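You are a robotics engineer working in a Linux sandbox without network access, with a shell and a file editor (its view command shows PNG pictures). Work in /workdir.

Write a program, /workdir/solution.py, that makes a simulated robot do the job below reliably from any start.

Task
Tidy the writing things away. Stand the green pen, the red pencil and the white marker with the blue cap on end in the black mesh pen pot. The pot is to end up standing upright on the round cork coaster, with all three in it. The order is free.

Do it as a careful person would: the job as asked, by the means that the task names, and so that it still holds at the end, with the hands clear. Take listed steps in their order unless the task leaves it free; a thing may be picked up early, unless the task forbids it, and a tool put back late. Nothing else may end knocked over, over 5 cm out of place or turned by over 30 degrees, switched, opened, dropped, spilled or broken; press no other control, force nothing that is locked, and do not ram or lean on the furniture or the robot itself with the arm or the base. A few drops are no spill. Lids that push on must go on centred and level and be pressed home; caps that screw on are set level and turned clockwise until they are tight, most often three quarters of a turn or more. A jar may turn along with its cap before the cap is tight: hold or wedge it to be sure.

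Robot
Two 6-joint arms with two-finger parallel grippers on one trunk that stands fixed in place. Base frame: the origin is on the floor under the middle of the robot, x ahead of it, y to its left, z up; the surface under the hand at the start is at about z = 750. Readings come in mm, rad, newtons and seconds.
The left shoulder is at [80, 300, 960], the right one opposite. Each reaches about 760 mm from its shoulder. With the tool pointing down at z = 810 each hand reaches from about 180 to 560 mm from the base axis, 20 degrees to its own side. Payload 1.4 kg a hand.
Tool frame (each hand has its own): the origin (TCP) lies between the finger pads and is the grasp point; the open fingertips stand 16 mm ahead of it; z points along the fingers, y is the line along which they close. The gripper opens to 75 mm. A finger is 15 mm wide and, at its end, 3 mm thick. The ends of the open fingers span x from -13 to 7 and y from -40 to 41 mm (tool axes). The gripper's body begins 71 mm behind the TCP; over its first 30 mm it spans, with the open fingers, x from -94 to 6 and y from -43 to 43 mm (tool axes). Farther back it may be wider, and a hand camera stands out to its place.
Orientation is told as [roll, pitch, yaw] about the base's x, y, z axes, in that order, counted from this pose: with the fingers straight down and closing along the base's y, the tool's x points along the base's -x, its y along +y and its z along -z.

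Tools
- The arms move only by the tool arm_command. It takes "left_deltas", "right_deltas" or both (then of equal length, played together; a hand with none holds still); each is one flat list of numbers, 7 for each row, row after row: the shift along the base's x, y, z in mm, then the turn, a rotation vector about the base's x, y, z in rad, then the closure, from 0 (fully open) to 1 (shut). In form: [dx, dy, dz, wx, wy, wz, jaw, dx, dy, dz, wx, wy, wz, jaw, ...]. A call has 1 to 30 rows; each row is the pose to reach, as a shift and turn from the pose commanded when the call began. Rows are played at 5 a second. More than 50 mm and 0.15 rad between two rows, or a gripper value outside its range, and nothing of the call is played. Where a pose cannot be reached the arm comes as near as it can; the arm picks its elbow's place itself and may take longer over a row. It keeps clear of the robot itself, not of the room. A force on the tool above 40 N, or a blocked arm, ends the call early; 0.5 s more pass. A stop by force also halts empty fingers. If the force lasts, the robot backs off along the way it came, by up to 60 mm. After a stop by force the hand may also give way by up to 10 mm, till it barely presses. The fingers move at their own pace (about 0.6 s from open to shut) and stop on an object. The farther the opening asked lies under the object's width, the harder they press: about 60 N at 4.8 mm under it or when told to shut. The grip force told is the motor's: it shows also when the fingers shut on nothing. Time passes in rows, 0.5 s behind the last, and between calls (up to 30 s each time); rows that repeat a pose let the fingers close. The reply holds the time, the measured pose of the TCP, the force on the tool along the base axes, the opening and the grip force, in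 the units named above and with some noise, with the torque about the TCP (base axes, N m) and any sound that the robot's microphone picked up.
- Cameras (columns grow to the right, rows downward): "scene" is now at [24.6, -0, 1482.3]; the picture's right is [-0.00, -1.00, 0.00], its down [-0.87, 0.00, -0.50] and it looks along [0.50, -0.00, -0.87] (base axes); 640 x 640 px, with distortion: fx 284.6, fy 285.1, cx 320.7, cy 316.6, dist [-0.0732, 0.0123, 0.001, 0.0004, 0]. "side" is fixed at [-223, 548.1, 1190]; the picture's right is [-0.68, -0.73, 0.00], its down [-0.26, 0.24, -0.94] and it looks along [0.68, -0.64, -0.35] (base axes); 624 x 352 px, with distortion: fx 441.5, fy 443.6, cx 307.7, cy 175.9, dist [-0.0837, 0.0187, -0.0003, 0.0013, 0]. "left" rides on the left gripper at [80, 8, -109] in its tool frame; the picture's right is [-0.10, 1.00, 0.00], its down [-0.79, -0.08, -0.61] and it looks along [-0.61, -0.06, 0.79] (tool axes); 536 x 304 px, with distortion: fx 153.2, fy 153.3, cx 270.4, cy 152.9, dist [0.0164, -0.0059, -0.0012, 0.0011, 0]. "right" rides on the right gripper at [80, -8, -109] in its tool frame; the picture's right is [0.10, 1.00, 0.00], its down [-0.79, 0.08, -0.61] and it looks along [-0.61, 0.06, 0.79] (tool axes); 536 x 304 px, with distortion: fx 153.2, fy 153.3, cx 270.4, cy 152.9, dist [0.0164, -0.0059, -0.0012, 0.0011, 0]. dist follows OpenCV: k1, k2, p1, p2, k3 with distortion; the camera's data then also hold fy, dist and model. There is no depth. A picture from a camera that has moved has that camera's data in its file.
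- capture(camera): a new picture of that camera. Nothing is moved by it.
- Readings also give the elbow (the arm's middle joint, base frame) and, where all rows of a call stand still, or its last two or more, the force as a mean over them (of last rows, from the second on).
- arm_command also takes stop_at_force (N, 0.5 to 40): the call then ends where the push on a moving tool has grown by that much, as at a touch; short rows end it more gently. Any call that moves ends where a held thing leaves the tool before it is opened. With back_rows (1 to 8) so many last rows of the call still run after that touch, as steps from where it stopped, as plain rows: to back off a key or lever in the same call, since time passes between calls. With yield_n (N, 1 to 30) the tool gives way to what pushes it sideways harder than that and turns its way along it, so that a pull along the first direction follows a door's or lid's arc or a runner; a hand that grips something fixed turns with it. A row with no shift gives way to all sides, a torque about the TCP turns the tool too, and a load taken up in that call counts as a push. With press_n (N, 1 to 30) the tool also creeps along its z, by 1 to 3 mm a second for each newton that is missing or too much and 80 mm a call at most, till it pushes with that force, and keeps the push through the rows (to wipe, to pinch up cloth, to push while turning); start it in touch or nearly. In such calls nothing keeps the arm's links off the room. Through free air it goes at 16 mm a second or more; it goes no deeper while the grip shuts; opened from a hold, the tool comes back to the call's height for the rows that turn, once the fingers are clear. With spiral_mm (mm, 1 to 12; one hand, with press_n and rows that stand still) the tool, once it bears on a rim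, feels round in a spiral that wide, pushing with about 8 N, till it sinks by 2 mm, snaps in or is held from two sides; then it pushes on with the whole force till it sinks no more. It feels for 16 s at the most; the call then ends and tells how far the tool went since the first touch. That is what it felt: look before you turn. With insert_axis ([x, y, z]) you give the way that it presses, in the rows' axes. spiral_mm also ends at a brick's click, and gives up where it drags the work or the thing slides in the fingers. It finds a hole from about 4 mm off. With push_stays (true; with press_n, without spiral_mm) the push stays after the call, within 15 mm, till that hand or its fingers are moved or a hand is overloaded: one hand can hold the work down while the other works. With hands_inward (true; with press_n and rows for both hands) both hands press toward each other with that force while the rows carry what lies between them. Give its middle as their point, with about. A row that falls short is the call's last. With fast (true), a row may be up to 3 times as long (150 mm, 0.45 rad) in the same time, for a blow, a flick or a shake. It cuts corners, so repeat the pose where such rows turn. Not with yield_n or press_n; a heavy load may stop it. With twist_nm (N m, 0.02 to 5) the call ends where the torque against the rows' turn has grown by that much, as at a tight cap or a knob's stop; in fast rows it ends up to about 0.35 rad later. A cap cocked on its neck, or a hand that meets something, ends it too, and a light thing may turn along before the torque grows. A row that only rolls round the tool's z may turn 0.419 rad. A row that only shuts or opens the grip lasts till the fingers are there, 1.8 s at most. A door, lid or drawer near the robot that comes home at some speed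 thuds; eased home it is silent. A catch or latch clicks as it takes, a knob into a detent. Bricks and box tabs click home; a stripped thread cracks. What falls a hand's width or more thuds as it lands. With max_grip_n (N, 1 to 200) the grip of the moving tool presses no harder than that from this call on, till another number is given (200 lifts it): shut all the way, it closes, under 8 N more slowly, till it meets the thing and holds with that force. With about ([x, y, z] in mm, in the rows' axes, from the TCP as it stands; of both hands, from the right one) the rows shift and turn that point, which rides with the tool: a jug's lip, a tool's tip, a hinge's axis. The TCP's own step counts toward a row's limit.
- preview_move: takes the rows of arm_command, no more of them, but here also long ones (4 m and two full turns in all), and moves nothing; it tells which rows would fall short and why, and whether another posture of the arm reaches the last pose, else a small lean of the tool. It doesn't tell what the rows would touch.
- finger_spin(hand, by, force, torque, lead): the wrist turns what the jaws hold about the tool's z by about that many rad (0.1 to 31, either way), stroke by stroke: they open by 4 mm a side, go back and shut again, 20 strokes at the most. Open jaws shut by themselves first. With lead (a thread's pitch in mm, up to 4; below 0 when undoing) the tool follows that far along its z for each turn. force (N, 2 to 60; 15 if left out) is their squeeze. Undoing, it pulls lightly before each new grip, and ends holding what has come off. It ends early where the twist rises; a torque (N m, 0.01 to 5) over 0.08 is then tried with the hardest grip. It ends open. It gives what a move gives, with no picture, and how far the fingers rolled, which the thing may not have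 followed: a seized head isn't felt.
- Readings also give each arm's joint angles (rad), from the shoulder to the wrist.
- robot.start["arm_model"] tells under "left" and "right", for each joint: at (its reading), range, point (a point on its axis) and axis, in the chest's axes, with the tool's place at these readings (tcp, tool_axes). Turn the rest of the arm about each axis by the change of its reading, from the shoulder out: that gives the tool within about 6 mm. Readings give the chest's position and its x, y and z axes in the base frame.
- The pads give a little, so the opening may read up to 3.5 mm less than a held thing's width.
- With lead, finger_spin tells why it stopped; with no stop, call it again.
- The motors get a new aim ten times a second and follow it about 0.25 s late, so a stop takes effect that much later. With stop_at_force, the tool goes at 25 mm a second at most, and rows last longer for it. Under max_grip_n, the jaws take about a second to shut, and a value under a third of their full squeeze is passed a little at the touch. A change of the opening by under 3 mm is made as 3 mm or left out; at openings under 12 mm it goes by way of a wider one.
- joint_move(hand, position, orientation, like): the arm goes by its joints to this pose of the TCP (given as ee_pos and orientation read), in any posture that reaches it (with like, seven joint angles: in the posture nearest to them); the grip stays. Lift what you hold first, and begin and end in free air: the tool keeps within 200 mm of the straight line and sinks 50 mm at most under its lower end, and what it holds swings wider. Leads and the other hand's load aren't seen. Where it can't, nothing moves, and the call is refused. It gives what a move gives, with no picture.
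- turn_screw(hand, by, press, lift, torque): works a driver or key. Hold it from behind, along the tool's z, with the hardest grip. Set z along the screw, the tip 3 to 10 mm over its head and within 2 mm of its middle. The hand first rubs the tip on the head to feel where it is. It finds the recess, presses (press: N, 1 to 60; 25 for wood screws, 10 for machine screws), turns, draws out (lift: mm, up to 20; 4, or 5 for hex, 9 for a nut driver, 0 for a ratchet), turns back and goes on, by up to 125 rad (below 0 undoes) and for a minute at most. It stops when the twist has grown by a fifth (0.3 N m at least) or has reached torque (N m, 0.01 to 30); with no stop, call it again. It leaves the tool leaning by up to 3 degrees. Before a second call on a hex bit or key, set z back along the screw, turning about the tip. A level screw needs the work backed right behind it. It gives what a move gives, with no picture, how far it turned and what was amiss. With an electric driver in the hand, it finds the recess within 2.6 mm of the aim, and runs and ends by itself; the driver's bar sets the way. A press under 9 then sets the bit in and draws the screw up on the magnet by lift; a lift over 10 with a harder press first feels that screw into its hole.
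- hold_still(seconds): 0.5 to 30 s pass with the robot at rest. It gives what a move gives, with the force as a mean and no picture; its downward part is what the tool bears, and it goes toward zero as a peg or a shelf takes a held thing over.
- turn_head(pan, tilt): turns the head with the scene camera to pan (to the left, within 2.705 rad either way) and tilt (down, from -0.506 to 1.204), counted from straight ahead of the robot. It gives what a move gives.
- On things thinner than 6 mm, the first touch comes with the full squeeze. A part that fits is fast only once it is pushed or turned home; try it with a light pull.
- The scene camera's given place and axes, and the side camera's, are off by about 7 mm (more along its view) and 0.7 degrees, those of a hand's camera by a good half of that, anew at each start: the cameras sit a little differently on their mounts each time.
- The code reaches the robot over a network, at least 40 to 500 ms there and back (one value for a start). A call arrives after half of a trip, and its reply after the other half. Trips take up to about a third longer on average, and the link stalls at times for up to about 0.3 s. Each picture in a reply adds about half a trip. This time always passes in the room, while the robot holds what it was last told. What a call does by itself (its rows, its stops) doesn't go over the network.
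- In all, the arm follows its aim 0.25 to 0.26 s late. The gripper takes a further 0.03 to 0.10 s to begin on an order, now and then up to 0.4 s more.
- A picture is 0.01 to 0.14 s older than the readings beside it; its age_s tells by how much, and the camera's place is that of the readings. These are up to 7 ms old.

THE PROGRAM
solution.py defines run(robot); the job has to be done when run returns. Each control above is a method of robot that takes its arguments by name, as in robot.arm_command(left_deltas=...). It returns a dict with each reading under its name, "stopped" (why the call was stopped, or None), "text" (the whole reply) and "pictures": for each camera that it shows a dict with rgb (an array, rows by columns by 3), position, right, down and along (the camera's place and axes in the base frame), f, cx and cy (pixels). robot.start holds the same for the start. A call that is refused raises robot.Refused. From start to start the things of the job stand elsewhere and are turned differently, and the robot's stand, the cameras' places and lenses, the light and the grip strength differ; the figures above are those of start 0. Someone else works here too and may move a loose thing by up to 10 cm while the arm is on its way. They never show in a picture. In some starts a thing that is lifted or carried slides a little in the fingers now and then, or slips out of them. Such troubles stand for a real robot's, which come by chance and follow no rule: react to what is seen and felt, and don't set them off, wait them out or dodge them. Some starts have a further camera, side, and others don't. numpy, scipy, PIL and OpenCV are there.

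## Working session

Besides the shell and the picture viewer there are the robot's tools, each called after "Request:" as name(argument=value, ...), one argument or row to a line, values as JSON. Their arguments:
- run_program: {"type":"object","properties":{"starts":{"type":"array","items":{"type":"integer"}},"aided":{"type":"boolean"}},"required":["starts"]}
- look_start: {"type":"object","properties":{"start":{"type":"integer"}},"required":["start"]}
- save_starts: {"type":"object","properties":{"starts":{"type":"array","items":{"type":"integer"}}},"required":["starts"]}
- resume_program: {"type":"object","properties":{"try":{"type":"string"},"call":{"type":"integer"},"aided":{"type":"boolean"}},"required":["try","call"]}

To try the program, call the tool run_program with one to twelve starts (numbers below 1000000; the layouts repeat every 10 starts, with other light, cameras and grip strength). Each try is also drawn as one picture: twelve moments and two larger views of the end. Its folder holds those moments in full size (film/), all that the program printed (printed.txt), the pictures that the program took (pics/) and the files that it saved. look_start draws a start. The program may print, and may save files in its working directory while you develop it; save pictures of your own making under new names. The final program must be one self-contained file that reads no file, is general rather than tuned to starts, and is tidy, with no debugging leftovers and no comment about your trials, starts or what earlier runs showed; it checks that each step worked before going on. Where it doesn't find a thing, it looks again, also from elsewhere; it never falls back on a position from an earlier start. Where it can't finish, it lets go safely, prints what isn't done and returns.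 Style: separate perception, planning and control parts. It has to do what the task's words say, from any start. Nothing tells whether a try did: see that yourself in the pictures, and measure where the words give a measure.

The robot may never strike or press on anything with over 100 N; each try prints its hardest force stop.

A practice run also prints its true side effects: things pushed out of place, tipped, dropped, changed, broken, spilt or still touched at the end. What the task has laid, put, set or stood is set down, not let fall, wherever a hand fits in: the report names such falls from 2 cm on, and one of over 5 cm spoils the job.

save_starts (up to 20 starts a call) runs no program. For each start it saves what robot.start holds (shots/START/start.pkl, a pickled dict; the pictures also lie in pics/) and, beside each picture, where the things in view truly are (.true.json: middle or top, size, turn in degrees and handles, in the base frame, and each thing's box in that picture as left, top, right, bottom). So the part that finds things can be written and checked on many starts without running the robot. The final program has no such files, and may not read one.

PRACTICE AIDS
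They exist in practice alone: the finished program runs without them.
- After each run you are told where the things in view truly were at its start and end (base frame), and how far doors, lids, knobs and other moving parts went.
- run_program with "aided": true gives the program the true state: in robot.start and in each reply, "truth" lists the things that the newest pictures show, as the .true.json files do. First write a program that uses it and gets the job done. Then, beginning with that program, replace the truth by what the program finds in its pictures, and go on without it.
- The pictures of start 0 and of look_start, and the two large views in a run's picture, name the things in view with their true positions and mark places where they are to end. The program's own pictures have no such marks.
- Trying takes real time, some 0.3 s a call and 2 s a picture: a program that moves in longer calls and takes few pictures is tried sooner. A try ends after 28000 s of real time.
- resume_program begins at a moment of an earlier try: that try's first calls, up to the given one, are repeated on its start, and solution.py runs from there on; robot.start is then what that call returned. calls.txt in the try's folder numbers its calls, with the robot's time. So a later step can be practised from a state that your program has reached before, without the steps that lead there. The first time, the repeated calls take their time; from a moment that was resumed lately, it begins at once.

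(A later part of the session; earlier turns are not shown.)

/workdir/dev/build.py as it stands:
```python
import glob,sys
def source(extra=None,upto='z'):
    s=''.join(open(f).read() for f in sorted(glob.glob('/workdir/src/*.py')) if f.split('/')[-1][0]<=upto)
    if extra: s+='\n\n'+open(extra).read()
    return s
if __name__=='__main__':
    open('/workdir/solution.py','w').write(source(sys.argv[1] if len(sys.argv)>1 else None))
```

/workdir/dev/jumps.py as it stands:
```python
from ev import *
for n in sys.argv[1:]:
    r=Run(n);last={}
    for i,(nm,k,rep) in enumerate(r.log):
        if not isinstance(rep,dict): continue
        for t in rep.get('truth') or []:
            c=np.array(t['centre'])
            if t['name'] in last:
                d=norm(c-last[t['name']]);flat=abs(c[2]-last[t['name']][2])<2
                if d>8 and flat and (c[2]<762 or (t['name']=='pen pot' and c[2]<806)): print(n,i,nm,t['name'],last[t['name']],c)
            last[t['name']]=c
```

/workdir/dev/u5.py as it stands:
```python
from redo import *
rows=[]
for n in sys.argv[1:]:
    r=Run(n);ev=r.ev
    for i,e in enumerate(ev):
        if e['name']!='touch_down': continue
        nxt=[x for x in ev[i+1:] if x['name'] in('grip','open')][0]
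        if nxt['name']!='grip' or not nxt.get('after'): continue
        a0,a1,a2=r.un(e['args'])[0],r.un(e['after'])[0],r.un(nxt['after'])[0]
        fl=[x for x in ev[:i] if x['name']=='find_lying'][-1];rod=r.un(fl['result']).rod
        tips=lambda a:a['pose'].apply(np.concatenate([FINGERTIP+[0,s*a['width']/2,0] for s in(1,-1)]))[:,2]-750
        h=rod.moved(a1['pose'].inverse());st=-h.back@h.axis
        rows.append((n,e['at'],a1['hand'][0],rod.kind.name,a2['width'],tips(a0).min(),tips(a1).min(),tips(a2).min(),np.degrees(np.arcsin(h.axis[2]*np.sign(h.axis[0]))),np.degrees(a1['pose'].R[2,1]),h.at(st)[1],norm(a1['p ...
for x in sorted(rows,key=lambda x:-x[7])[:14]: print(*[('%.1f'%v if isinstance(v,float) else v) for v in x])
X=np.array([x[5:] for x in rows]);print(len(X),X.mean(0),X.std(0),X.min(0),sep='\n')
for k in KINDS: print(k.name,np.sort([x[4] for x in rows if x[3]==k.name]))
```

Request:
run_program(
  starts=[24,25],
  aided=true,
)

```text
start 24: the program ran to its end; ended at 555 s after 261 calls; force stops 0; side effects: none; picture: runs/014_start24/film.png
truly, at the start (base frame, mm): pencil middle [445.0, -219.0, 754.0], turned -100.0 degrees; pen pot middle [396.0, -29.0, 799.0], turned 74.0 degrees; pen middle [525.0, 224.0, 755.0], turned 11.0 degrees; marker pen middle [520.0, 56.0, 759.0], turned 52.0 degrees; coaster middle [539.0, -157.0, 753.0], turned 8.0 degrees; microfibre cloth middle [483.0, -432.0, 751.0], its own corners [[385.0, -348.0, 751.0], [398.0, -525.0, 751.0], [575.0, -513.0, 751.0], [562.0, -337.0, 751.0]], 100% lying open; foam windscreen middle [760.0, 325.0, 1011.0], turned -88.0 degrees; down arrow key middle [769.0, 298.0, 776.0], slid to -0.0 (shut 0.0, open 3.0); back arrow key middle [769.0, 317.0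, 776.0], slid to -0.0 (shut 0.0, open 3.0); forward arrow key middle [769.0, 279.0, 776.0], slid to -0.0 (shut 0.0, open 3.0); fn key middle [769.0, 346.0, 776.0], slid to -0.0 (shut 0.0, open 3.0); menu key middle [769.0, 370.0, 776.0], slid to -0.0 (shut 0.0, open 3.0); microphone middle [787.0, 329.0, 953.0], turned to -0.0 degrees (shut 0.0, open -45.0); second alt key middle [769.0, 394.0, 776.0], slid to -0.0 (shut 0.0, open 3.0); up arrow key middle [788.0, 298.0, 778.0], slid to -0.0 (shut 0.0, open 3.0); second shift key middle [788.0, 337.0, 778.0], slid to -0.0 (shut 0.0, open 3.0)
truly, at the end (base frame, mm): pencil middle [515.0, -162.0, 833.0], turned -45.0 degrees; pen pot middle [537.0, -161.0, 805.0], turned 106.0 degrees; pen middle [545.0, -152.0, 819.0], turned 159.0 degrees; marker pen middle [540.0, -167.0, 821.0], turned -20.0 degrees; coaster middle [539.0, -157.0, 753.0], turned 8.0 degrees; microfibre cloth middle [483.0, -432.0, 751.0], its own corners [[385.0, -348.0, 751.0], [398.0, -525.0, 751.0], [575.0, -513.0, 751.0], [562.0, -337.0, 751.0]], 100% lying open
truly, parts that move: down arrow key slides from 0 (shut) to 3 (open) mm: -0 at the start, -0 to -0 on the way, -0 at the end; back arrow key slides from 0 (shut) to 3 (open) mm: -0 at the start, -0 to -0 on the way, -0 at the end; forward arrow key slides from 0 (shut) to 3 (open) mm: -0 at the start, -0 to -0 on the way, -0 at the end; fn key slides from 0 (shut) to 3 (open) mm: -0 at the start, -0 to -0 on the way, -0 at the end; menu key slides from 0 (shut) to 3 (open) mm: -0 at the start, -0 to -0 on the way, -0 at the end; microphone turns from 0 (shut) to -45 (open) degrees: -0 at the start, -0 to -0 on the way, -0 at the end; second alt key slides from 0 (shut) to 3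 (open) mm: -0 at the start, -0 to -0 on the way, -0 at the end; up arrow key slides from 0 (shut) to 3 (open) mm: -0 at the start, -0 to -0 on the way, -0 at the end
skew marker 0.65 71 72 [ 0.94  0.   -0.34]
[10 t=8] shift_rod left marker
[19 t=34] lay left marker
skew pen 0.65 61 21 [-0.98 -0.   -0.17]
[30 t=53] shift_rod left pen
[39 t=76] lay left pen
skew pencil 0.65 58 86 [0.95 0.   0.31]
[51 t=103] shift_rod right pencil
Trying again: the pencil is not in the fingers
skew marker -0.35 55 124 [1. 0. 0.]
[70 t=144] shift_rod left marker
[79 t=168] lay left marker
skew pen 0.35 46 21 [0.95 0.   0.31]
[90 t=190] shift_rod left pen
[101 t=217] lay left pen
skew pencil 0.35 44 37 [-0.95 -0.   -0.31]
[112 t=235] shift_rod right pencil
[121 t=260] lay right pencil
[133 t=286] pot_rod left marker
[163 t=349] pot_rod left pen
[195 t=418] pot_rod right pencil
[222 t=486] carry_pot right 
Done: all three stand in the pot, the pot on the coaster.
calls 262 clock 553.3 cpu 124

start 25: the program ran to its end; ended at 637 s after 270 calls; force stops 0; side effects: none; picture: runs/014_start25/film.png
truly, at the start (base frame, mm): pencil middle [314.0, -138.0, 754.0], turned -45.0 degrees; pen pot middle [401.0, 81.0, 799.0], turned -15.0 degrees; pen middle [304.0, 140.0, 755.0], turned -99.0 degrees; marker pen middle [494.0, 133.0, 759.0], turned -82.0 degrees; coaster middle [465.0, -193.0, 753.0], turned -156.0 degrees; microfibre cloth middle [383.0, -432.0, 751.0], its own corners [[285.0, -348.0, 751.0], [298.0, -525.0, 751.0], [475.0, -513.0, 751.0], [462.0, -337.0, 751.0]], 100% lying open; foam windscreen middle [660.0, 325.0, 1011.0], turned -88.0 degrees; down arrow key middle [669.0, 298.0, 776.0], slid to -0.0 (shut 0.0, open 3.0); back arrow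 key middle [669.0, 317.0, 776.0], slid to -0.0 (shut 0.0, open 3.0); forward arrow key middle [669.0, 279.0, 776.0], slid to -0.0 (shut 0.0, open 3.0); fn key middle [669.0, 346.0, 776.0], slid to -0.0 (shut 0.0, open 3.0); microphone middle [687.0, 329.0, 953.0], turned to -0.0 degrees (shut 0.0, open -45.0); menu key middle [669.0, 370.0, 776.0], slid to -0.0 (shut 0.0, open 3.0); second alt key middle [669.0, 394.0, 776.0], slid to -0.0 (shut 0.0, open 3.0); up arrow key middle [688.0, 298.0, 778.0], slid to -0.0 (shut 0.0, open 3.0); second shift key middle [688.0, 337.0, 778.0], slid to -0.0 (shut 0.0, open 3.0)
truly, at the end (base frame, mm): pencil middle [488.0, -192.0, 833.0], turned 139.0 degrees; pen pot middle [467.0, -194.0, 805.0], turned -5.0 degrees; pen middle [465.0, -206.0, 819.0], turned 139.0 degrees; marker pen middle [473.0, -194.0, 821.0], turned 140.0 degrees; coaster middle [466.0, -193.0, 753.0], turned -156.0 degrees; microfibre cloth middle [383.0, -432.0, 751.0], its own corners [[285.0, -348.0, 751.0], [298.0, -525.0, 751.0], [475.0, -513.0, 751.0], [462.0, -337.0, 751.0]], 100% lying open; foam windscreen middle [660.0, 325.0, 1011.0], turned -88.0 degrees; microphone middle [687.0, 329.0, 953.0], turned to -0.0 degrees (shut 0.0, open -45.0); down arrow key middle [669.0, 298.0, 776.0], slid to -0.0 (shut 0.0, open 3.0); back arrow key middle [669.0, 317.0, 776.0], slid to -0.0 (shut 0.0, open 3.0); forward arrow key middle [669.0, 279.0, 776.0], slid to -0.0 (shut 0.0, open 3.0); fn key middle [669.0, 346.0, 776.0], slid to -0.0 (shut 0.0, open 3.0); menu key middle [669.0, 370.0, 776.0], slid to -0.0 (shut 0.0, open 3.0); second alt key middle [669.0, 394.0, 776.0], slid to -0.0 (shut 0.0, open 3.0)
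truly, parts that move: down arrow key slides from 0 (shut) to 3 (open) mm: -0 at the start, -0 to -0 on the way, -0 at the end; back arrow key slides from 0 (shut) to 3 (open) mm: -0 at the start, -0 to -0 on the way, -0 at the end; forward arrow key slides from 0 (shut) to 3 (open) mm: -0 at the start, -0 to -0 on the way, -0 at the end; fn key slides from 0 (shut) to 3 (open) mm: -0 at the start, -0 to -0 on the way, -0 at the end; microphone turns from 0 (shut) to -45 (open) degrees: -0 at the start, -0 to -0 on the way, -0 at the end; menu key slides from 0 (shut) to 3 (open) mm: -0 at the start, -0 to -0 on the way, -0 at the end; second alt key slides from 0 (shut) to 3 (open) mm: -0 at the start, -0 to -0 on the way, -0 at the end; up arrow key slides from 0 (shut) to 3 (open) mm: -0 at the start, -0 to -0 on the way, -0 at the end
skew marker 0.65 71 12 [-0.98 -0.    0.17]
[10 t=9] shift_rod left marker
Trying again: the marker is not to be seen
skew pen -0.65 61 21 [0.95 0.   0.31]
[22 t=36] shift_rod left pen
[33 t=65] lay left pen
skew pencil 0.65 58 37 [-0.95 -0.   -0.31]
[44 t=85] shift_rod right pencil
Trying again: the pencil is not in the fingers
skew marker 0.35 55 12 [-1. -0. -0.]
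[59 t=119] shift_rod left marker
[68 t=146] lay left marker
skew pen -0.35 46 21 [0.95 0.   0.31]
[79 t=167] shift_rod left pen
[88 t=194] lay left pen
skew pencil 0.35 44 60 [0.95 0.   0.31]
[99 t=217] shift_rod left pencil
[110 t=251] lay left pencil
[122 t=276] pot_rod left marker
[149 t=344] pot_rod left pen
Trying again: the left arm was stopped: stopped in row 20 (left hand): the held thing left the tool; the commanded pose is now the measured one
[168 t=394] pot_rod left pen
[198 t=468] pot_rod left pencil
[230 t=554] carry_pot right 
Done: all three stand in the pot, the pot on the coaster.
calls 271 clock 634.4 cpu 142
```

```bash
cd /workdir/dev; python3 u5.py 14_24 14_25 | head -9; python3 tr.py 14_24 55 62 | cut -c1-200;  python3 tr.py 14_25 10 18 | cut -c1-200; python3 tr.py 14_25 48 53 | cut -c1-200; python3 tr.py 14_25 157 163 | cut -c1-200; python3 jumps.py 14_24 14_25 | wc -l
```

```text
14_24 60 r pencil 0.0 3.7 3.1 9.8 14.2 -0.4 1.3 371.3
14_24 76 l marker 17.0 3.8 3.3 6.0 0.5 -0.1 -0.3 440.6
14_24 16 l marker 17.0 2.1 0.9 6.0 -15.7 -0.0 -0.6 492.9
14_24 170 l pen 11.5 4.5 4.1 5.0 18.0 -0.2 0.0 373.0
14_24 142 l marker 19.6 5.0 3.9 4.9 25.2 -0.4 2.7 463.5
14_24 98 l pen 10.4 3.5 2.7 4.3 16.9 -0.9 3.1 382.8
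14_24 202 r pencil 6.3 3.0 2.9 4.2 18.0 0.2 0.5 341.4
14_25 107 l pencil 5.6 3.5 2.6 4.0 17.1 0.2 -2.1 459.1
14_24 118 r pencil 5.5 2.8 2.3 4.0 16.9 0.5 -2.8 378.0
55 r6 lying:pencil[-5 4 0](156) slide miss[1.2 1.3 0.5][-0.0 0.0 0.3] w=58.1 f=[0 -1 2] 
57 r3 fix 0.87 [1.0 -0.4 0.7][-0.1 0.0 -0.0] lying:pencil[-5 4 0](115) slide miss[1.1 1.4 1.8][-0.1 -0.4 0.5] w=58.1 f=[-0 -1 3] 
58 r2 follow w=57.7 f=[3 3 0] 
59 r2 follow w=58.1 f=[1 0 4] 
60 r11 touch_down w=57.7 f=[-1 -1 5] 
61 r7 grip w=0.0 f=[-3 -3 5]  <pencil [445 -221 754] y-80 t29>
62 r4 open w=58.1 f=[-1 -1 1]  <pencil [447 -221 754] y-80 t0>
10 l13 fix 0.85 [-1.0 2.3 -0.8][-0.1 -0.4 0.1] coaster[-5 4 0] pot[-5 2 0] coaster[-5 5 0] pot[-5 2 0] lying:marker[-4 1 0](159) lying:pen[-3 0 0](174) lying:pencil[-4 4 0](330) shift_rod follow w=71.
12 fix 0.81 [-1.3 2.4 0.8][0.3 0.0 0.3] 
13 l6 lying:marker[-4 2 0](94) slide miss[-0.4 0.9 0.4][0.1 -0.2 -0.1] w=71.0 f=[-5 2 1] 
15 l4 fix 0.76 [-1.5 -0.5 -0.0][-0.2 -0.4 -0.3] lying:marker NONE open w=71.0 f=[-5 1 1] 
16 l8 slide miss[-0.8 -0.9 -3.8][0.2 0.7 -0.3] w=71.0 f=[0 -1 -2] 
17 l13 follow w=71.0 f=[2 1 1] 
18 l4 open w=75.0 f=[2 1 1] 
49 r3 fix 0.76 [0.1 -1.7 -0.9][-0.0 -0.3 0.1] lying:pencil[-3 4 0](83) slide miss[0.9 2.0 0.1][0.1 -0.2 0.0] w=58.0 f=[-4 -1 1] 
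50 r11 touch_down w=58.0 f=[-4 -2 6] 
51 r7 grip w=13.1 f=[-0 1 0]  <pencil [324 -121 754] y-24 t16>
52 r4 open w=58.5 f=[-0 1 2]  <pencil [329 -107 754] y-7 t54>
53 r8 slide miss[1.9 -0.1 -2.2][0.0 0.1 -0.3] w=58.5 f=[1 0 -3] 
157 l11 touch_down w=33.5 f=[-2 2 6] 
158 l7 grip w=11.1 f=[-1 1 -0]  <pen [387 240 755] y-67 t61>
159 l6 slide miss[0.7 -0.5 2.9][-0.1 0.2 0.0] w=10.9 f=[0 1 -2]  <pen [387 239 797] y-67 t61>
160 l23 follow w=0.0 f=[1 1 -1] stopped in row 20 (left hand): the held thing left the tool; the commanded pose is now the measured one <pen [380 299 756] y-66 t127>
161 l4 open w=24.1 f=[-0 1 0] 
162 l17 follow w=24.1 f=[1 -1 -2] 
163 l4 open w=74.6 f=[0 -1 -2] 
11
```

```bash
cd /workdir; python3 dev/build.py dev/rec.py
```

```text
(no output)
```

Request:
run_program(
  starts=[26,27,28,29,30,31,32,33,34,35],
  aided=true,
)

```text
start 26: the program ran to its end; ended at 298 s after 139 calls; force stops 0; side effects: none; picture: runs/015_start26/film.png
truly, at the start (base frame, mm): pencil middle [422.0, -128.0, 754.0], turned 54.0 degrees; pen pot middle [421.0, 54.0, 799.0], turned 165.0 degrees; pen middle [438.0, 150.0, 755.0], turned -10.0 degrees; marker pen middle [572.0, 325.0, 759.0], turned -20.0 degrees; coaster middle [575.0, -150.0, 753.0], turned 39.0 degrees; microfibre cloth middle [483.0, -432.0, 751.0], its own corners [[385.0, -348.0, 751.0], [398.0, -525.0, 751.0], [575.0, -513.0, 751.0], [562.0, -337.0, 751.0]], 100% lying open; foam windscreen middle [760.0, 325.0, 1011.0], turned -88.0 degrees; down arrow key middle [769.0, 298.0, 776.0], slid to -0.0 (shut 0.0, open 3.0); back arrow key middle [769.0, 317.0, 776.0], slid to -0.0 (shut 0.0, open 3.0); forward arrow key middle [769.0, 279.0, 776.0], slid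 to -0.0 (shut 0.0, open 3.0); fn key middle [769.0, 346.0, 776.0], slid to -0.0 (shut 0.0, open 3.0); menu key middle [769.0, 370.0, 776.0], slid to -0.0 (shut 0.0, open 3.0); microphone middle [787.0, 329.0, 953.0], turned to -0.0 degrees (shut 0.0, open -45.0); second alt key middle [769.0, 394.0, 776.0], slid to -0.0 (shut 0.0, open 3.0); up arrow key middle [788.0, 298.0, 778.0], slid to -0.0 (shut 0.0, open 3.0); second shift key middle [788.0, 337.0, 778.0], slid to -0.0 (shut 0.0, open 3.0)
truly, at the end (base frame, mm): pencil middle [570.0, -130.0, 835.0], turned 144.0 degrees; pen pot middle [573.0, -153.0, 805.0], turned 172.0 degrees; pen middle [563.0, -162.0, 819.0], turned -77.0 degrees; marker pen middle [580.0, -161.0, 822.0], turned 107.0 degrees; coaster middle [576.0, -150.0, 753.0], turned 39.0 degrees; microfibre cloth middle [483.0, -432.0, 751.0], its own corners [[385.0, -348.0, 751.0], [398.0, -525.0, 751.0], [575.0, -513.0, 751.0], [562.0, -337.0, 751.0]], 100% lying open
truly, parts that move: down arrow key slides from 0 (shut) to 3 (open) mm: -0 at the start, -0 to -0 on the way, -0 at the end; back arrow key slides from 0 (shut) to 3 (open) mm: -0 at the start, -0 to -0 on the way, -0 at the end; forward arrow key slides from 0 (shut) to 3 (open) mm: -0 at the start, -0 to -0 on the way, -0 at the end; fn key slides from 0 (shut) to 3 (open) mm: -0 at the start, -0 to -0 on the way, -0 at the end; menu key slides from 0 (shut) to 3 (open) mm: -0 at the start, -0 to -0 on the way, -0 at the end; microphone turns from 0 (shut) to -45 (open) degrees: -0 at the start, -0 to -0 on the way, -0 at the end; second alt key slides from 0 (shut) to 3 (open) mm: -0 at the start, -0 to -0 on the way, -0 at the end; up arrow key slides from 0 (shut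) to 3 (open) mm: -0 at the start, -0 to -0 on the way, -0 at the end
[10 t=8] pot_rod left marker
[38 t=69] pot_rod left pen
[67 t=132] pot_rod right pencil
[96 t=197] carry_pot right 
Done: all three stand in the pot, the pot on the coaster.
calls 140 clock 298.3 cpu 75

start 27: the program ran to its end; ended at 269 s after 132 calls; force stops 0; side effects: none; picture: runs/015_start27/film.png
truly, at the start (base frame, mm): pencil middle [344.0, -162.0, 754.0], turned 105.0 degrees; pen pot middle [302.0, 82.0, 799.0], turned -92.0 degrees; pen middle [306.0, 224.0, 755.0], turned -108.0 degrees; marker pen middle [424.0, 330.0, 759.0], turned 31.0 degrees; coaster middle [464.0, -116.0, 753.0], turned -31.0 degrees; microfibre cloth middle [383.0, -382.0, 751.0], its own corners [[285.0, -298.0, 751.0], [298.0, -475.0, 751.0], [475.0, -463.0, 751.0], [462.0, -287.0, 751.0]], 100% lying open; forward arrow key middle [669.0, 329.0, 776.0], slid to -0.0 (shut 0.0, open 3.0); down arrow key middle [669.0, 348.0, 776.0], slid to -0.0 (shut 0.0, open 3.0); back arrow key middle [669.0, 367.0, 776.0], slid to -0.0 (shut 0.0, open 3.0); foam windscreen middle [660.0, 375.0, 1011.0], turned -88.0 degrees; microphone middle [687.0, 379.0, 953.0], turned to -0.0 degrees (shut 0.0, open -45.0); fn key middle [669.0, 396.0, 776.0], slid to -0.0 (shut 0.0, open 3.0); up arrow key middle [688.0, 348.0, 778.0], slid to -0.0 (shut 0.0, open 3.0); menu key middle [669.0, 420.0, 776.0], slid to -0.0 (shut 0.0, open 3.0); second shift key middle [688.0, 387.0, 778.0], slid to -0.0 (shut 0.0, open 3.0); second alt key middle [669.0, 444.0, 776.0], slid to -0.0 (shut 0.0, open 3.0)
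truly, at the end (base frame, mm): pencil middle [475.0, -103.0, 834.0], turned 85.0 degrees; pen pot middle [459.0, -117.0, 805.0], turned -126.0 degrees; pen middle [447.0, -115.0, 820.0], turned 60.0 degrees; marker pen middle [459.0, -123.0, 821.0], turned 59.0 degrees; coaster middle [464.0, -116.0, 753.0], turned -31.0 degrees; microfibre cloth middle [383.0, -382.0, 751.0], its own corners [[285.0, -298.0, 751.0], [298.0, -475.0, 751.0], [475.0, -463.0, 751.0], [462.0, -287.0, 751.0]], 100% lying open; foam windscreen middle [660.0, 375.0, 1011.0], turned -88.0 degrees; microphone middle [687.0, 379.0, 953.0], turned to -0.0 degrees (shut 0.0, open -45.0); forward arrow key middle [669.0, 329.0, 776.0], slid to -0.0 (shut 0.0, open 3.0); down arrow key middle [669.0, 348.0, 776.0], slid to -0.0 (shut 0.0, open 3.0); back arrow key middle [669.0, 367.0, 776.0], slid to -0.0 (shut 0.0, open 3.0); fn key middle [669.0, 396.0, 776.0], slid to -0.0 (shut 0.0, open 3.0)
truly, parts that move: forward arrow key slides from 0 (shut) to 3 (open) mm: -0 at the start, -0 to -0 on the way, -0 at the end; down arrow key slides from 0 (shut) to 3 (open) mm: -0 at the start, -0 to -0 on the way, -0 at the end; back arrow key slides from 0 (shut) to 3 (open) mm: -0 at the start, -0 to -0 on the way, -0 at the end; microphone turns from 0 (shut) to -45 (open) degrees: -0 at the start, -0 to -0 on the way, -0 at the end; fn key slides from 0 (shut) to 3 (open) mm: -0 at the start, -0 to -0 on the way, -0 at the end; up arrow key slides from 0 (shut) to 3 (open) mm: -0 at the start, -0 to -0 on the way, -0 at the end; menu key slides from 0 (shut) to 3 (open) mm: -0 at the start, -0 to -0 on the way, -0 at the end; second shift key slides from 0 (shut) to 3 (open) mm: -0 at the start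, -0 to -0 on the way, -0 at the end
[10 t=8] pot_rod left marker
[36 t=65] pot_rod left pen
[63 t=130] pot_rod right pencil
[91 t=193] carry_pot right 
Done: all three stand in the pot, the pot on the coaster.
calls 133 clock 267.8 cpu 70

start 28: the program ran to its end; ended at 319 s after 148 calls; force stops 0; side effects: pen pot tipped; picture: runs/015_start28/film.png
truly, at the start (base frame, mm): pencil middle [350.0, -97.0, 754.0], turned -44.0 degrees; pen pot middle [321.0, 65.0, 799.0], turned 18.0 degrees; pen middle [269.0, 218.0, 755.0], turned 98.0 degrees; marker pen middle [420.0, 222.0, 759.0], turned -51.0 degrees; coaster middle [474.0, 48.0, 753.0], turned -102.0 degrees; microfibre cloth middle [383.0, -382.0, 751.0], its own corners [[285.0, -298.0, 751.0], [298.0, -475.0, 751.0], [475.0, -463.0, 751.0], [462.0, -287.0, 751.0]], 100% lying open; forward arrow key middle [669.0, 329.0, 776.0], slid to -0.0 (shut 0.0, open 3.0); down arrow key middle [669.0, 348.0, 776.0], slid to -0.0 (shut 0.0, open 3.0); foam windscreen middle [660.0, 375.0, 1011.0], turned -88.0 degrees; back arrow key middle [669.0, 367.0, 776.0], slid to -0.0 (shut 0.0, open 3.0); microphone middle [687.0, 379.0, 953.0], turned to -0.0 degrees (shut 0.0, open -45.0); fn key middle [669.0, 396.0, 776.0], slid to -0.0 (shut 0.0, open 3.0); up arrow key middle [688.0, 348.0, 778.0], slid to -0.0 (shut 0.0, open 3.0); menu key middle [669.0, 420.0, 776.0], slid to -0.0 (shut 0.0, open 3.0); second shift key middle [688.0, 387.0, 778.0], slid to -0.0 (shut 0.0, open 3.0); second alt key middle [669.0, 444.0, 776.0], slid to -0.0 (shut 0.0, open 3.0)
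truly, at the end (base frame, mm): pencil middle [521.0, 35.0, 763.0], turned -12.0 degrees; pen pot middle [480.0, 53.0, 795.0], turned 78.0 degrees; pen middle [512.0, 62.0, 769.0], turned -13.0 degrees; marker pen middle [508.0, 49.0, 769.0], turned 168.0 degrees; coaster middle [502.0, 41.0, 753.0], turned -106.0 degrees; microfibre cloth middle [383.0, -382.0, 751.0], its own corners [[285.0, -298.0, 751.0], [298.0, -475.0, 751.0], [475.0, -463.0, 751.0], [462.0, -287.0, 751.0]], 100% lying open; foam windscreen middle [660.0, 375.0, 1011.0], turned -88.0 degrees; microphone middle [687.0, 379.0, 953.0], turned to -0.0 degrees (shut 0.0, open -45.0); forward arrow key middle [669.0, 329.0, 776.0], slid to -0.0 (shut 0.0, open 3.0); down arrow key middle [669.0, 348.0, 776.0], slid to -0.0 (shut 0.0, open 3.0); back arrow key middle [669.0, 367.0, 776.0], slid to -0.0 (shut 0.0, open 3.0); fn key middle [669.0, 396.0, 776.0], slid to -0.0 (shut 0.0, open 3.0)
truly, parts that move: forward arrow key slides from 0 (shut) to 3 (open) mm: -0 at the start, -0 to -0 on the way, -0 at the end; down arrow key slides from 0 (shut) to 3 (open) mm: -0 at the start, -0 to -0 on the way, -0 at the end; back arrow key slides from 0 (shut) to 3 (open) mm: -0 at the start, -0 to -0 on the way, -0 at the end; microphone turns from 0 (shut) to -45 (open) degrees: -0 at the start, -0 to -0 on the way, -0 at the end; fn key slides from 0 (shut) to 3 (open) mm: -0 at the start, -0 to -0 on the way, -0 at the end; up arrow key slides from 0 (shut) to 3 (open) mm: -0 at the start, -0 to -0 on the way, -0 at the end; menu key slides from 0 (shut) to 3 (open) mm: -0 at the start, -0 to -0 on the way, -0 at the end; second shift key slides from 0 (shut) to 3 (open) mm: -0 at the start, -0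 to -0 on the way, -0 at the end
[10 t=7] pot_rod left marker
[38 t=68] pot_rod left pen
[67 t=132] pot_rod right pencil
[94 t=189] carry_pot right 
Trying again: the pot does not hang in the fingers
Not done: the pot was not found; the coaster was not found; the marker was not found; the pen was not found; the pencil was not found
calls 149 clock 318.9 cpu 92

start 29: the program ran to its end; ended at 309 s after 152 calls; force stops 0; side effects: none; picture: runs/015_start29/film.png
truly, at the start (base frame, mm): pencil middle [417.0, -224.0, 754.0], turned 170.0 degrees; pen pot middle [519.0, 48.0, 799.0], turned 6.0 degrees; pen middle [389.0, 300.0, 755.0], turned 69.0 degrees; marker pen middle [564.0, 284.0, 759.0], turned 117.0 degrees; coaster middle [556.0, -93.0, 753.0], turned 163.0 degrees; microfibre cloth middle [483.0, -432.0, 751.0], its own corners [[385.0, -348.0, 751.0], [398.0, -525.0, 751.0], [575.0, -513.0, 751.0], [562.0, -337.0, 751.0]], 100% lying open; foam windscreen middle [760.0, 325.0, 1011.0], turned -88.0 degrees; down arrow key middle [769.0, 298.0, 776.0], slid to -0.0 (shut 0.0, open 3.0); back arrow key middle [769.0, 317.0, 776.0], slid to -0.0 (shut 0.0, open 3.0); forward arrow key middle [769.0, 279.0, 776.0], slid to -0.0 (shut 0.0, open 3.0); fn key middle [769.0, 346.0, 776.0], slid to -0.0 (shut 0.0, open 3.0); menu key middle [769.0, 370.0, 776.0], slid to -0.0 (shut 0.0, open 3.0); microphone middle [787.0, 329.0, 953.0], turned to -0.0 degrees (shut 0.0, open -45.0); second alt key middle [769.0, 394.0, 776.0], slid to -0.0 (shut 0.0, open 3.0); up arrow key middle [788.0, 298.0, 778.0], slid to -0.0 (shut 0.0, open 3.0); second shift key middle [788.0, 337.0, 778.0], slid to -0.0 (shut 0.0, open 3.0)
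truly, at the end (base frame, mm): pencil middle [552.0, -75.0, 833.0], turned -51.0 degrees; pen pot middle [552.0, -95.0, 805.0], turned 17.0 degrees; pen middle [543.0, -104.0, 820.0], turned 114.0 degrees; marker pen middle [556.0, -99.0, 822.0], turned 114.0 degrees; coaster middle [556.0, -93.0, 753.0], turned 162.0 degrees; microfibre cloth middle [483.0, -432.0, 751.0], its own corners [[385.0, -348.0, 751.0], [398.0, -525.0, 751.0], [575.0, -513.0, 751.0], [562.0, -337.0, 751.0]], 100% lying open
truly, parts that move: down arrow key slides from 0 (shut) to 3 (open) mm: -0 at the start, -0 to -0 on the way, -0 at the end; back arrow key slides from 0 (shut) to 3 (open) mm: -0 at the start, -0 to -0 on the way, -0 at the end; forward arrow key slides from 0 (shut) to 3 (open) mm: -0 at the start, -0 to -0 on the way, -0 at the end; fn key slides from 0 (shut) to 3 (open) mm: -0 at the start, -0 to -0 on the way, -0 at the end; menu key slides from 0 (shut) to 3 (open) mm: -0 at the start, -0 to -0 on the way, -0 at the end; microphone turns from 0 (shut) to -45 (open) degrees: -0 at the start, -0 to -0 on the way, -0 at the end; second alt key slides from 0 (shut) to 3 (open) mm: -0 at the start, -0 to -0 on the way, -0 at the end; up arrow key slides from 0 (shut) to 3 (open) mm: -0 at the start, -0 to -0 on the way, -0 at the end
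[10 t=8] pot_rod left marker
Trying again: the marker is not where it was
[22 t=40] pot_rod left marker
[48 t=98] pot_rod left pen
[79 t=172] pot_rod right pencil
[106 t=232] carry_pot right 
Done: all three stand in the pot, the pot on the coaster.
calls 153 clock 307.9 cpu 77

start 30: the program ran to its end; ended at 297 s after 148 calls; force stops 0; side effects: none; picture: runs/015_start30/film.png
truly, at the start (base frame, mm): pencil middle [371.0, -96.0, 754.0], turned -65.0 degrees; pen pot middle [546.0, 120.0, 799.0], turned 89.0 degrees; pen middle [341.0, 214.0, 755.0], turned -96.0 degrees; marker pen middle [426.0, 228.0, 759.0], turned 119.0 degrees; coaster middle [507.0, -149.0, 753.0], turned 166.0 degrees; microfibre cloth middle [433.0, -382.0, 751.0], its own corners [[335.0, -298.0, 751.0], [348.0, -475.0, 751.0], [525.0, -463.0, 751.0], [512.0, -287.0, 751.0]], 100% lying open; forward arrow key middle [719.0, 329.0, 776.0], slid to -0.0 (shut 0.0, open 3.0); down arrow key middle [719.0, 348.0, 776.0], slid to -0.0 (shut 0.0, open 3.0); foam windscreen middle [710.0, 375.0, 1011.0], turned -88.0 degrees; back arrow key middle [719.0, 367.0, 776.0], slid to -0.0 (shut 0.0, open 3.0); fn key middle [719.0, 396.0, 776.0], slid to -0.0 (shut 0.0, open 3.0); microphone middle [737.0, 379.0, 953.0], turned to -0.0 degrees (shut 0.0, open -45.0); menu key middle [719.0, 420.0, 776.0], slid to -0.0 (shut 0.0, open 3.0); up arrow key middle [738.0, 348.0, 778.0], slid to -0.0 (shut 0.0, open 3.0); second shift key middle [738.0, 387.0, 778.0], slid to -0.0 (shut 0.0, open 3.0); second alt key middle [719.0, 444.0, 776.0], slid to -0.0 (shut 0.0, open 3.0)
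truly, at the end (base frame, mm): pencil middle [514.0, -134.0, 832.0], turned -141.0 degrees; pen pot middle [509.0, -152.0, 805.0], turned 34.0 degrees; pen middle [516.0, -158.0, 818.0], turned -166.0 degrees; marker pen middle [520.0, -145.0, 825.0], turned 33.0 degrees; coaster middle [507.0, -149.0, 753.0], turned 166.0 degrees; microfibre cloth middle [433.0, -382.0, 751.0], its own corners [[335.0, -298.0, 751.0], [348.0, -475.0, 751.0], [525.0, -463.0, 751.0], [512.0, -287.0, 751.0]], 100% lying open; foam windscreen middle [710.0, 375.0, 1011.0], turned -88.0 degrees
truly, parts that move: forward arrow key slides from 0 (shut) to 3 (open) mm: -0 at the start, -0 to -0 on the way, -0 at the end; down arrow key slides from 0 (shut) to 3 (open) mm: -0 at the start, -0 to -0 on the way, -0 at the end; back arrow key slides from 0 (shut) to 3 (open) mm: -0 at the start, -0 to -0 on the way, -0 at the end; fn key slides from 0 (shut) to 3 (open) mm: -0 at the start, -0 to -0 on the way, -0 at the end; microphone turns from 0 (shut) to -45 (open) degrees: -0 at the start, -0 to -0 on the way, -0 at the end; menu key slides from 0 (shut) to 3 (open) mm: -0 at the start, -0 to -0 on the way, -0 at the end; up arrow key slides from 0 (shut) to 3 (open) mm: -0 at the start, -0 to -0 on the way, -0 at the end; second shift key slides from 0 (shut) to 3 (open) mm: -0 at the start, -0 to -0 on the way, -0 at the end
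[10 t=8] pot_rod left marker
Trying again: the marker is not where it was
[20 t=33] pot_rod left marker
[50 t=97] pot_rod left pen
[80 t=161] pot_rod right pencil
[108 t=226] carry_pot left 
Done: all three stand in the pot, the pot on the coaster.
calls 149 clock 295.6 cpu 78

start 31: the program ran to its end; ended at 304 s after 139 calls; force stops 0; side effects: none; picture: runs/015_start31/film.png
truly, at the start (base frame, mm): pencil middle [354.0, -206.0, 754.0], turned 10.0 degrees; pen pot middle [468.0, 88.0, 799.0], turned 165.0 degrees; pen middle [349.0, 159.0, 755.0], turned 177.0 degrees; marker pen middle [463.0, 297.0, 759.0], turned -15.0 degrees; coaster middle [446.0, -99.0, 753.0], turned -103.0 degrees; microfibre cloth middle [383.0, -382.0, 751.0], its own corners [[285.0, -298.0, 751.0], [298.0, -475.0, 751.0], [475.0, -463.0, 751.0], [462.0, -287.0, 751.0]], 100% lying open; forward arrow key middle [669.0, 329.0, 776.0], slid to -0.0 (shut 0.0, open 3.0); down arrow key middle [669.0, 348.0, 776.0], slid to -0.0 (shut 0.0, open 3.0); back arrow key middle [669.0, 367.0, 776.0], slid to -0.0 (shut 0.0, open 3.0); foam windscreen middle [660.0, 375.0, 1011.0], turned -88.0 degrees; microphone middle [687.0, 379.0, 953.0], turned to -0.0 degrees (shut 0.0, open -45.0); fn key middle [669.0, 396.0, 776.0], slid to -0.0 (shut 0.0, open 3.0); up arrow key middle [688.0, 348.0, 778.0], slid to -0.0 (shut 0.0, open 3.0); menu key middle [669.0, 420.0, 776.0], slid to -0.0 (shut 0.0, open 3.0); second shift key middle [688.0, 387.0, 778.0], slid to -0.0 (shut 0.0, open 3.0); second alt key middle [669.0, 444.0, 776.0], slid to -0.0 (shut 0.0, open 3.0)
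truly, at the end (base frame, mm): pencil middle [462.0, -108.0, 834.0], turned 6.0 degrees; pen pot middle [446.0, -97.0, 805.0], turned 151.0 degrees; pen middle [455.0, -94.0, 820.0], turned 77.0 degrees; marker pen middle [439.0, -101.0, 822.0], turned 69.0 degrees; coaster middle [446.0, -99.0, 753.0], turned -102.0 degrees; microfibre cloth middle [383.0, -382.0, 751.0], its own corners [[285.0, -298.0, 751.0], [298.0, -475.0, 751.0], [475.0, -463.0, 751.0], [462.0, -287.0, 751.0]], 100% lying open; foam windscreen middle [660.0, 375.0, 1011.0], turned -88.0 degrees; microphone middle [687.0, 379.0, 953.0], turned to -0.0 degrees (shut 0.0, open -45.0); forward arrow key middle [669.0, 329.0, 776.0], slid to -0.0 (shut 0.0, open 3.0); down arrow key middle [669.0, 348.0, 776.0], slid to -0.0 (shut 0.0, open 3.0); back arrow key middle [669.0, 367.0, 776.0], slid to -0.0 (shut 0.0, open 3.0); fn key middle [669.0, 396.0, 776.0], slid to -0.0 (shut 0.0, open 3.0)
truly, parts that move: forward arrow key slides from 0 (shut) to 3 (open) mm: -0 at the start, -0 to -0 on the way, -0 at the end; down arrow key slides from 0 (shut) to 3 (open) mm: -0 at the start, -0 to -0 on the way, -0 at the end; back arrow key slides from 0 (shut) to 3 (open) mm: -0 at the start, -0 to -0 on the way, -0 at the end; microphone turns from 0 (shut) to -45 (open) degrees: -0 at the start, -0 to -0 on the way, -0 at the end; fn key slides from 0 (shut) to 3 (open) mm: -0 at the start, -0 to -0 on the way, -0 at the end; up arrow key slides from 0 (shut) to 3 (open) mm: -0 at the start, -0 to -0 on the way, -0 at the end; menu key slides from 0 (shut) to 3 (open) mm: -0 at the start, -0 to -0 on the way, -0 at the end; second shift key slides from 0 (shut) to 3 (open) mm: -0 at the start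, -0 to -0 on the way, -0 at the end
[10 t=8] pot_rod left marker
Trying again: the marker is not where it was
[20 t=31] pot_rod left marker
[49 t=104] pot_rod right pen
[78 t=177] pot_rod right pencil
[105 t=237] carry_pot left 
Done: all three stand in the pot, the pot on the coaster.
calls 140 clock 302.4 cpu 78

start 32: the program ran to its end; ended at 310 s after 143 calls; force stops 0; side effects: none; picture: runs/015_start32/film.png
truly, at the start (base frame, mm): pencil middle [453.0, -184.0, 754.0], turned -37.0 degrees; pen pot middle [479.0, -2.0, 799.0], turned -164.0 degrees; pen middle [479.0, 299.0, 755.0], turned -90.0 degrees; marker pen middle [560.0, 225.0, 759.0], turned 107.0 degrees; coaster middle [613.0, -177.0, 753.0], turned 147.0 degrees; microfibre cloth middle [533.0, -432.0, 751.0], its own corners [[435.0, -348.0, 751.0], [448.0, -525.0, 751.0], [625.0, -513.0, 751.0], [612.0, -337.0, 751.0]], 100% lying open; foam windscreen middle [810.0, 325.0, 1011.0], turned -88.0 degrees; down arrow key middle [819.0, 298.0, 776.0], slid to -0.0 (shut 0.0, open 3.0); back arrow key middle [819.0, 317.0, 776.0], slid to -0.0 (shut 0.0, open 3.0); forward arrow key middle [819.0, 279.0, 776.0], slid to -0.0 (shut 0.0, open 3.0); fn key middle [819.0, 346.0, 776.0], slid to -0.0 (shut 0.0, open 3.0); menu key middle [819.0, 370.0, 776.0], slid to -0.0 (shut 0.0, open 3.0); second alt key middle [819.0, 394.0, 776.0], slid to -0.0 (shut 0.0, open 3.0); microphone middle [837.0, 329.0, 953.0], turned to -0.0 degrees (shut 0.0, open -45.0)
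truly, at the end (base frame, mm): pencil middle [626.0, -156.0, 834.0], turned 27.0 degrees; pen pot middle [619.0, -178.0, 805.0], turned -153.0 degrees; pen middle [618.0, -198.0, 821.0], turned -28.0 degrees; marker pen middle [628.0, -177.0, 821.0], turned -46.0 degrees; coaster middle [614.0, -177.0, 753.0], turned 147.0 degrees; microfibre cloth middle [533.0, -432.0, 751.0], its own corners [[435.0, -348.0, 751.0], [448.0, -525.0, 751.0], [625.0, -513.0, 751.0], [612.0, -337.0, 751.0]], 100% lying open
truly, parts that move: down arrow key slides from 0 (shut) to 3 (open) mm: -0 at the start, -0 to -0 on the way, -0 at the end; back arrow key slides from 0 (shut) to 3 (open) mm: -0 at the start, -0 to -0 on the way, -0 at the end; forward arrow key slides from 0 (shut) to 3 (open) mm: -0 at the start, -0 to -0 on the way, -0 at the end; fn key slides from 0 (shut) to 3 (open) mm: -0 at the start, -0 to -0 on the way, -0 at the end; menu key slides from 0 (shut) to 3 (open) mm: -0 at the start, -0 to -0 on the way, -0 at the end; second alt key slides from 0 (shut) to 3 (open) mm: -0 at the start, -0 to -0 on the way, -0 at the end; microphone turns from 0 (shut) to -45 (open) degrees: -0 at the start, -0 to -0 on the way, -0 at the end; second shift key slides from 0 (shut) to 3 (open) mm: -0 at the start, -0 to -0 on the way, -0 at the end
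[10 t=9] pot_rod left marker
[41 t=84] pot_rod left pen
[70 t=154] pot_rod right pencil
[103 t=229] carry_pot right 
Done: all three stand in the pot, the pot on the coaster.
calls 144 clock 307.6 cpu 69

start 33: the program ran to its end; ended at 330 s after 158 calls; force stops 0; side effects: none; picture: runs/015_start33/film.png
truly, at the start (base frame, mm): pencil middle [572.0, -168.0, 754.0], turned -80.0 degrees; pen pot middle [430.0, -10.0, 799.0], turned -120.0 degrees; pen middle [359.0, 126.0, 755.0], turned 103.0 degrees; marker pen middle [444.0, 219.0, 759.0], turned -60.0 degrees; coaster middle [522.0, 95.0, 753.0], turned 150.0 degrees; forward arrow key middle [453.0, 423.0, 776.0], slid to -0.0 (shut 0.0, open 3.0); down arrow key middle [439.0, 436.0, 776.0], slid to -0.0 (shut 0.0, open 3.0); microphone middle [430.0, 471.0, 953.0], turned to -0.0 degrees (shut 0.0, open -45.0); back arrow key middle [426.0, 450.0, 776.0], slid to -0.0 (shut 0.0, open 3.0); up arrow key middle [453.0, 450.0, 778.0], slid to -0.0 (shut 0.0, open 3.0); foam windscreen middle [414.0, 449.0, 1011.0], turned -43.0 degrees; fn key middle [405.0, 470.0, 776.0], slid to -0.0 (shut 0.0, open 3.0); second shift key middle [425.0, 477.0, 778.0], slid to -0.0 (shut 0.0, open 3.0); menu key middle [388.0, 487.0, 776.0], slid to -0.0 (shut 0.0, open 3.0); pgdn key middle [495.0, 466.0, 781.0], slid to -0.0 (shut 0.0, open 3.0); enter key middle [442.0, 487.0, 780.0], slid to -0.0 (shut 0.0, open 3.0)
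truly, at the end (base frame, mm): pencil middle [539.0, 83.0, 834.0], turned -23.0 degrees; pen pot middle [530.0, 100.0, 805.0], turned -112.0 degrees; pen middle [538.0, 103.0, 819.0], turned 56.0 degrees; marker pen middle [530.0, 120.0, 826.0], turned 40.0 degrees; coaster middle [528.0, 97.0, 753.0], turned 149.0 degrees; foam windscreen middle [414.0, 449.0, 1011.0], turned -43.0 degrees; microphone middle [430.0, 471.0, 953.0], turned to -0.0 degrees (shut 0.0, open -45.0); back arrow key middle [426.0, 450.0, 776.0], slid to -0.0 (shut 0.0, open 3.0); down arrow key middle [439.0, 436.0, 776.0], slid to -0.0 (shut 0.0, open 3.0); forward arrow key middle [453.0, 423.0, 776.0], slid to -0.0 (shut 0.0, open 3.0); fn key middle [405.0, 470.0, 776.0], slid to -0.0 (shut 0.0, open 3.0); menu key middle [388.0, 487.0, 776.0], slid to -0.0 (shut 0.0, open 3.0); second alt key middle [371.0, 504.0, 776.0], slid to -0.0 (shut 0.0, open 3.0); up arrow key middle [453.0, 450.0, 778.0], slid to -0.0 (shut 0.0, open 3.0); second shift key middle [425.0, 477.0, 778.0], slid to -0.0 (shut 0.0, open 3.0); slash key middle [400.0, 502.0, 778.0], slid to -0.0 (shut 0.0, open 3.0)
truly, parts that move: forward arrow key slides from 0 (shut) to 3 (open) mm: -0 at the start, -0 to -0 on the way, -0 at the end; down arrow key slides from 0 (shut) to 3 (open) mm: -0 at the start, -0 to -0 on the way, -0 at the end; microphone turns from 0 (shut) to -45 (open) degrees: -0 at the start, -0 to -0 on the way, -0 at the end; back arrow key slides from 0 (shut) to 3 (open) mm: -0 at the start, -0 to -0 on the way, -0 at the end; up arrow key slides from 0 (shut) to 3 (open) mm: -0 at the start, -0 to -0 on the way, -0 at the end; fn key slides from 0 (shut) to 3 (open) mm: -0 at the start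, -0 to -0 on the way, -0 at the end; second shift key slides from 0 (shut) to 3 (open) mm: -0 at the start, -0 to -0 on the way, -0 at the end; menu key slides from 0 (shut) to 3 (open) mm: -0 at the start, -0 to -0 on the way, -0 at the end
[10 t=7] pot_rod left marker
Trying again: the left arm was stopped: stopped in row 11 (left hand): the held thing left the tool; the commanded pose is now the measured one
[28 t=47] pot_rod left marker
[56 t=106] pot_rod left pen
Trying again: the pen is not where it was
[66 t=135] pot_rod left pen
[97 t=200] pot_rod right pencil
[124 t=264] carry_pot left 
Done: all three stand in the pot, the pot on the coaster.
calls 159 clock 328.9 cpu 84

start 34: the program ran to its end; ended at 326 s after 140 calls; force stops 0; side effects: none; picture: runs/015_start34/film.png
truly, at the start (base frame, mm): pencil middle [445.0, -219.0, 754.0], turned -100.0 degrees; pen pot middle [396.0, -29.0, 799.0], turned 74.0 degrees; pen middle [525.0, 224.0, 755.0], turned 11.0 degrees; marker pen middle [520.0, 56.0, 759.0], turned 52.0 degrees; coaster middle [539.0, -157.0, 753.0], turned 8.0 degrees; microfibre cloth middle [483.0, -432.0, 751.0], its own corners [[385.0, -348.0, 751.0], [398.0, -525.0, 751.0], [575.0, -513.0, 751.0], [562.0, -337.0, 751.0]], 100% lying open; foam windscreen middle [760.0, 325.0, 1011.0], turned -88.0 degrees; down arrow key middle [769.0, 298.0, 776.0], slid to -0.0 (shut 0.0, open 3.0); back arrow key middle [769.0, 317.0, 776.0], slid to -0.0 (shut 0.0, open 3.0); forward arrow key middle [769.0, 279.0, 776.0], slid to -0.0 (shut 0.0, open 3.0); fn key middle [769.0, 346.0, 776.0], slid to -0.0 (shut 0.0, open 3.0); menu key middle [769.0, 370.0, 776.0], slid to -0.0 (shut 0.0, open 3.0);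 microphone middle [787.0, 329.0, 953.0], turned to -0.0 degrees (shut 0.0, open -45.0); second alt key middle [769.0, 394.0, 776.0], slid to -0.0 (shut 0.0, open 3.0); up arrow key middle [788.0, 298.0, 778.0], slid to -0.0 (shut 0.0, open 3.0); second shift key middle [788.0, 337.0, 778.0], slid to -0.0 (shut 0.0, open 3.0)
truly, at the end (base frame, mm): pencil middle [545.0, -132.0, 835.0], turned 32.0 degrees; pen pot middle [540.0, -153.0, 805.0], turned 19.0 degrees; pen middle [542.0, -165.0, 819.0], turned 33.0 degrees; marker pen middle [532.0, -152.0, 821.0], turned -148.0 degrees; coaster middle [539.0, -157.0, 753.0], turned 8.0 degrees; microfibre cloth middle [483.0, -432.0, 751.0], its own corners [[385.0, -348.0, 751.0], [398.0, -525.0, 751.0], [575.0, -513.0, 751.0], [562.0, -337.0, 751.0]], 100% lying open
truly, parts that move: down arrow key slides from 0 (shut) to 3 (open) mm: -0 at the start, -0 to -0 on the way, -0 at the end; back arrow key slides from 0 (shut) to 3 (open) mm: -0 at the start, -0 to -0 on the way, -0 at the end; forward arrow key slides from 0 (shut) to 3 (open) mm: -0 at the start, -0 to -0 on the way, -0 at the end; fn key slides from 0 (shut) to 3 (open) mm: -0 at the start, -0 to -0 on the way, -0 at the end; menu key slides from 0 (shut) to 3 (open) mm: -0 at the start, -0 to -0 on the way, -0 at the end; microphone turns from 0 (shut) to -45 (open) degrees: -0 at the start, -0 to -0 on the way, -0 at the end; second alt key slides from 0 (shut) to 3 (open) mm: -0 at the start, -0 to -0 on the way, -0 at the end; up arrow key slides from 0 (shut) to 3 (open) mm: -0 at the start, -0 to -0 on the way, -0 at the end
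[10 t=9] pot_rod left marker
[37 t=76] pot_rod left pen
[63 t=139] pot_rod right pencil
[90 t=210] carry_pot right 
Done: all three stand in the pot, the pot on the coaster.
calls 141 clock 326.1 cpu 78

start 35: the program ran to its end; ended at 377 s after 167 calls; force stops 0; side effects: none; picture: runs/015_start35/film.png
truly, at the start (base frame, mm): pencil middle [314.0, -138.0, 754.0], turned -45.0 degrees; pen pot middle [401.0, 81.0, 799.0], turned -15.0 degrees; pen middle [304.0, 140.0, 755.0], turned -99.0 degrees; marker pen middle [494.0, 133.0, 759.0], turned -82.0 degrees; coaster middle [465.0, -193.0, 753.0], turned -156.0 degrees; microfibre cloth middle [383.0, -432.0, 751.0], its own corners [[285.0, -348.0, 751.0], [298.0, -525.0, 751.0], [475.0, -513.0, 751.0], [462.0, -337.0, 751.0]], 100% lying open; foam windscreen middle [660.0, 325.0, 1011.0], turned -88.0 degrees; down arrow key middle [669.0, 298.0, 776.0], slid to -0.0 (shut 0.0, open 3.0); back arrow key middle [669.0, 317.0, 776.0], slid to -0.0 (shut 0.0, open 3.0); forward arrow key middle [669.0, 279.0, 776.0], slid to -0.0 (shut 0.0, open 3.0); fn key middle [669.0, 346.0, 776.0], slid to -0.0 (shut 0.0, open 3.0); microphone middle [687.0, 329.0, 953.0], turned to -0.0 degrees (shut 0.0, open -45.0); menu key middle [669.0, 370.0, 776.0], slid to -0.0 (shut 0.0, open 3.0); second alt key middle [669.0, 394.0, 776.0], slid to -0.0 (shut 0.0, open 3.0); up arrow key middle [688.0, 298.0, 778.0], slid to -0.0 (shut 0.0, open 3.0); second shift key middle [688.0, 337.0, 778.0], slid to -0.0 (shut 0.0, open 3.0)
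truly, at the end (base frame, mm): pencil middle [460.0, -180.0, 832.0], turned 100.0 degrees; pen pot middle [471.0, -194.0, 805.0], turned -32.0 degrees; pen middle [472.0, -180.0, 821.0], turned 15.0 degrees; marker pen middle [476.0, -201.0, 821.0], turned 80.0 degrees; coaster middle [466.0, -193.0, 753.0], turned -156.0 degrees; microfibre cloth middle [383.0, -432.0, 751.0], its own corners [[285.0, -348.0, 751.0], [298.0, -525.0, 751.0], [475.0, -513.0, 751.0], [462.0, -337.0, 751.0]], 100% lying open; foam windscreen middle [660.0, 325.0, 1011.0], turned -88.0 degrees; microphone middle [687.0, 329.0, 953.0], turned to -0.0 degrees (shut 0.0, open -45.0); back arrow key middle [669.0, 317.0, 776.0], slid to -0.0 (shut 0.0, open 3.0); down arrow key middle [669.0, 298.0, 776.0], slid to -0.0 (shut 0.0, open 3.0); forward arrow key middle [669.0, 279.0, 776.0], slid to -0.0 (shut 0.0, open 3.0); fn key middle [669.0, 346.0, 776.0], slid to -0.0 (shut 0.0, open 3.0); menu key middle [669.0, 370.0, 776.0], slid to -0.0 (shut 0.0, open 3.0); second alt key middle [669.0, 394.0, 776.0], slid to -0.0 (shut 0.0, open 3.0)
truly, parts that move: down arrow key slides from 0 (shut) to 3 (open) mm: -0 at the start, -0 to -0 on the way, -0 at the end; back arrow key slides from 0 (shut) to 3 (open) mm: -0 at the start, -0 to -0 on the way, -0 at the end; forward arrow key slides from 0 (shut) to 3 (open) mm: -0 at the start, -0 to -0 on the way, -0 at the end; fn key slides from 0 (shut) to 3 (open) mm: -0 at the start, -0 to -0 on the way, -0 at the end; microphone turns from 0 (shut) to -45 (open) degrees: -0 at the start, -0 to -0 on the way, -0 at the end; menu key slides from 0 (shut) to 3 (open) mm: -0 at the start, -0 to -0 on the way, -0 at the end; second alt key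 slides from 0 (shut) to 3 (open) mm: -0 at the start, -0 to -0 on the way, -0 at the end; up arrow key slides from 0 (shut) to 3 (open) mm: -0 at the start, -0 to -0 on the way, -0 at the end
[10 t=8] pot_rod left marker
[38 t=72] pot_rod left pen
Trying again: the pen is not where it was
[49 t=106] pot_rod left pen
[78 t=178] pot_rod right pencil
Trying again: the right arm was stopped: stopped in row 6 (right hand): the held thing left the tool; the commanded pose is now the measured one
[97 t=226] pot_rod right pencil
[124 t=292] carry_pot right 
Done: all three stand in the pot, the pot on the coaster.
calls 168 clock 375.3 cpu 91
```

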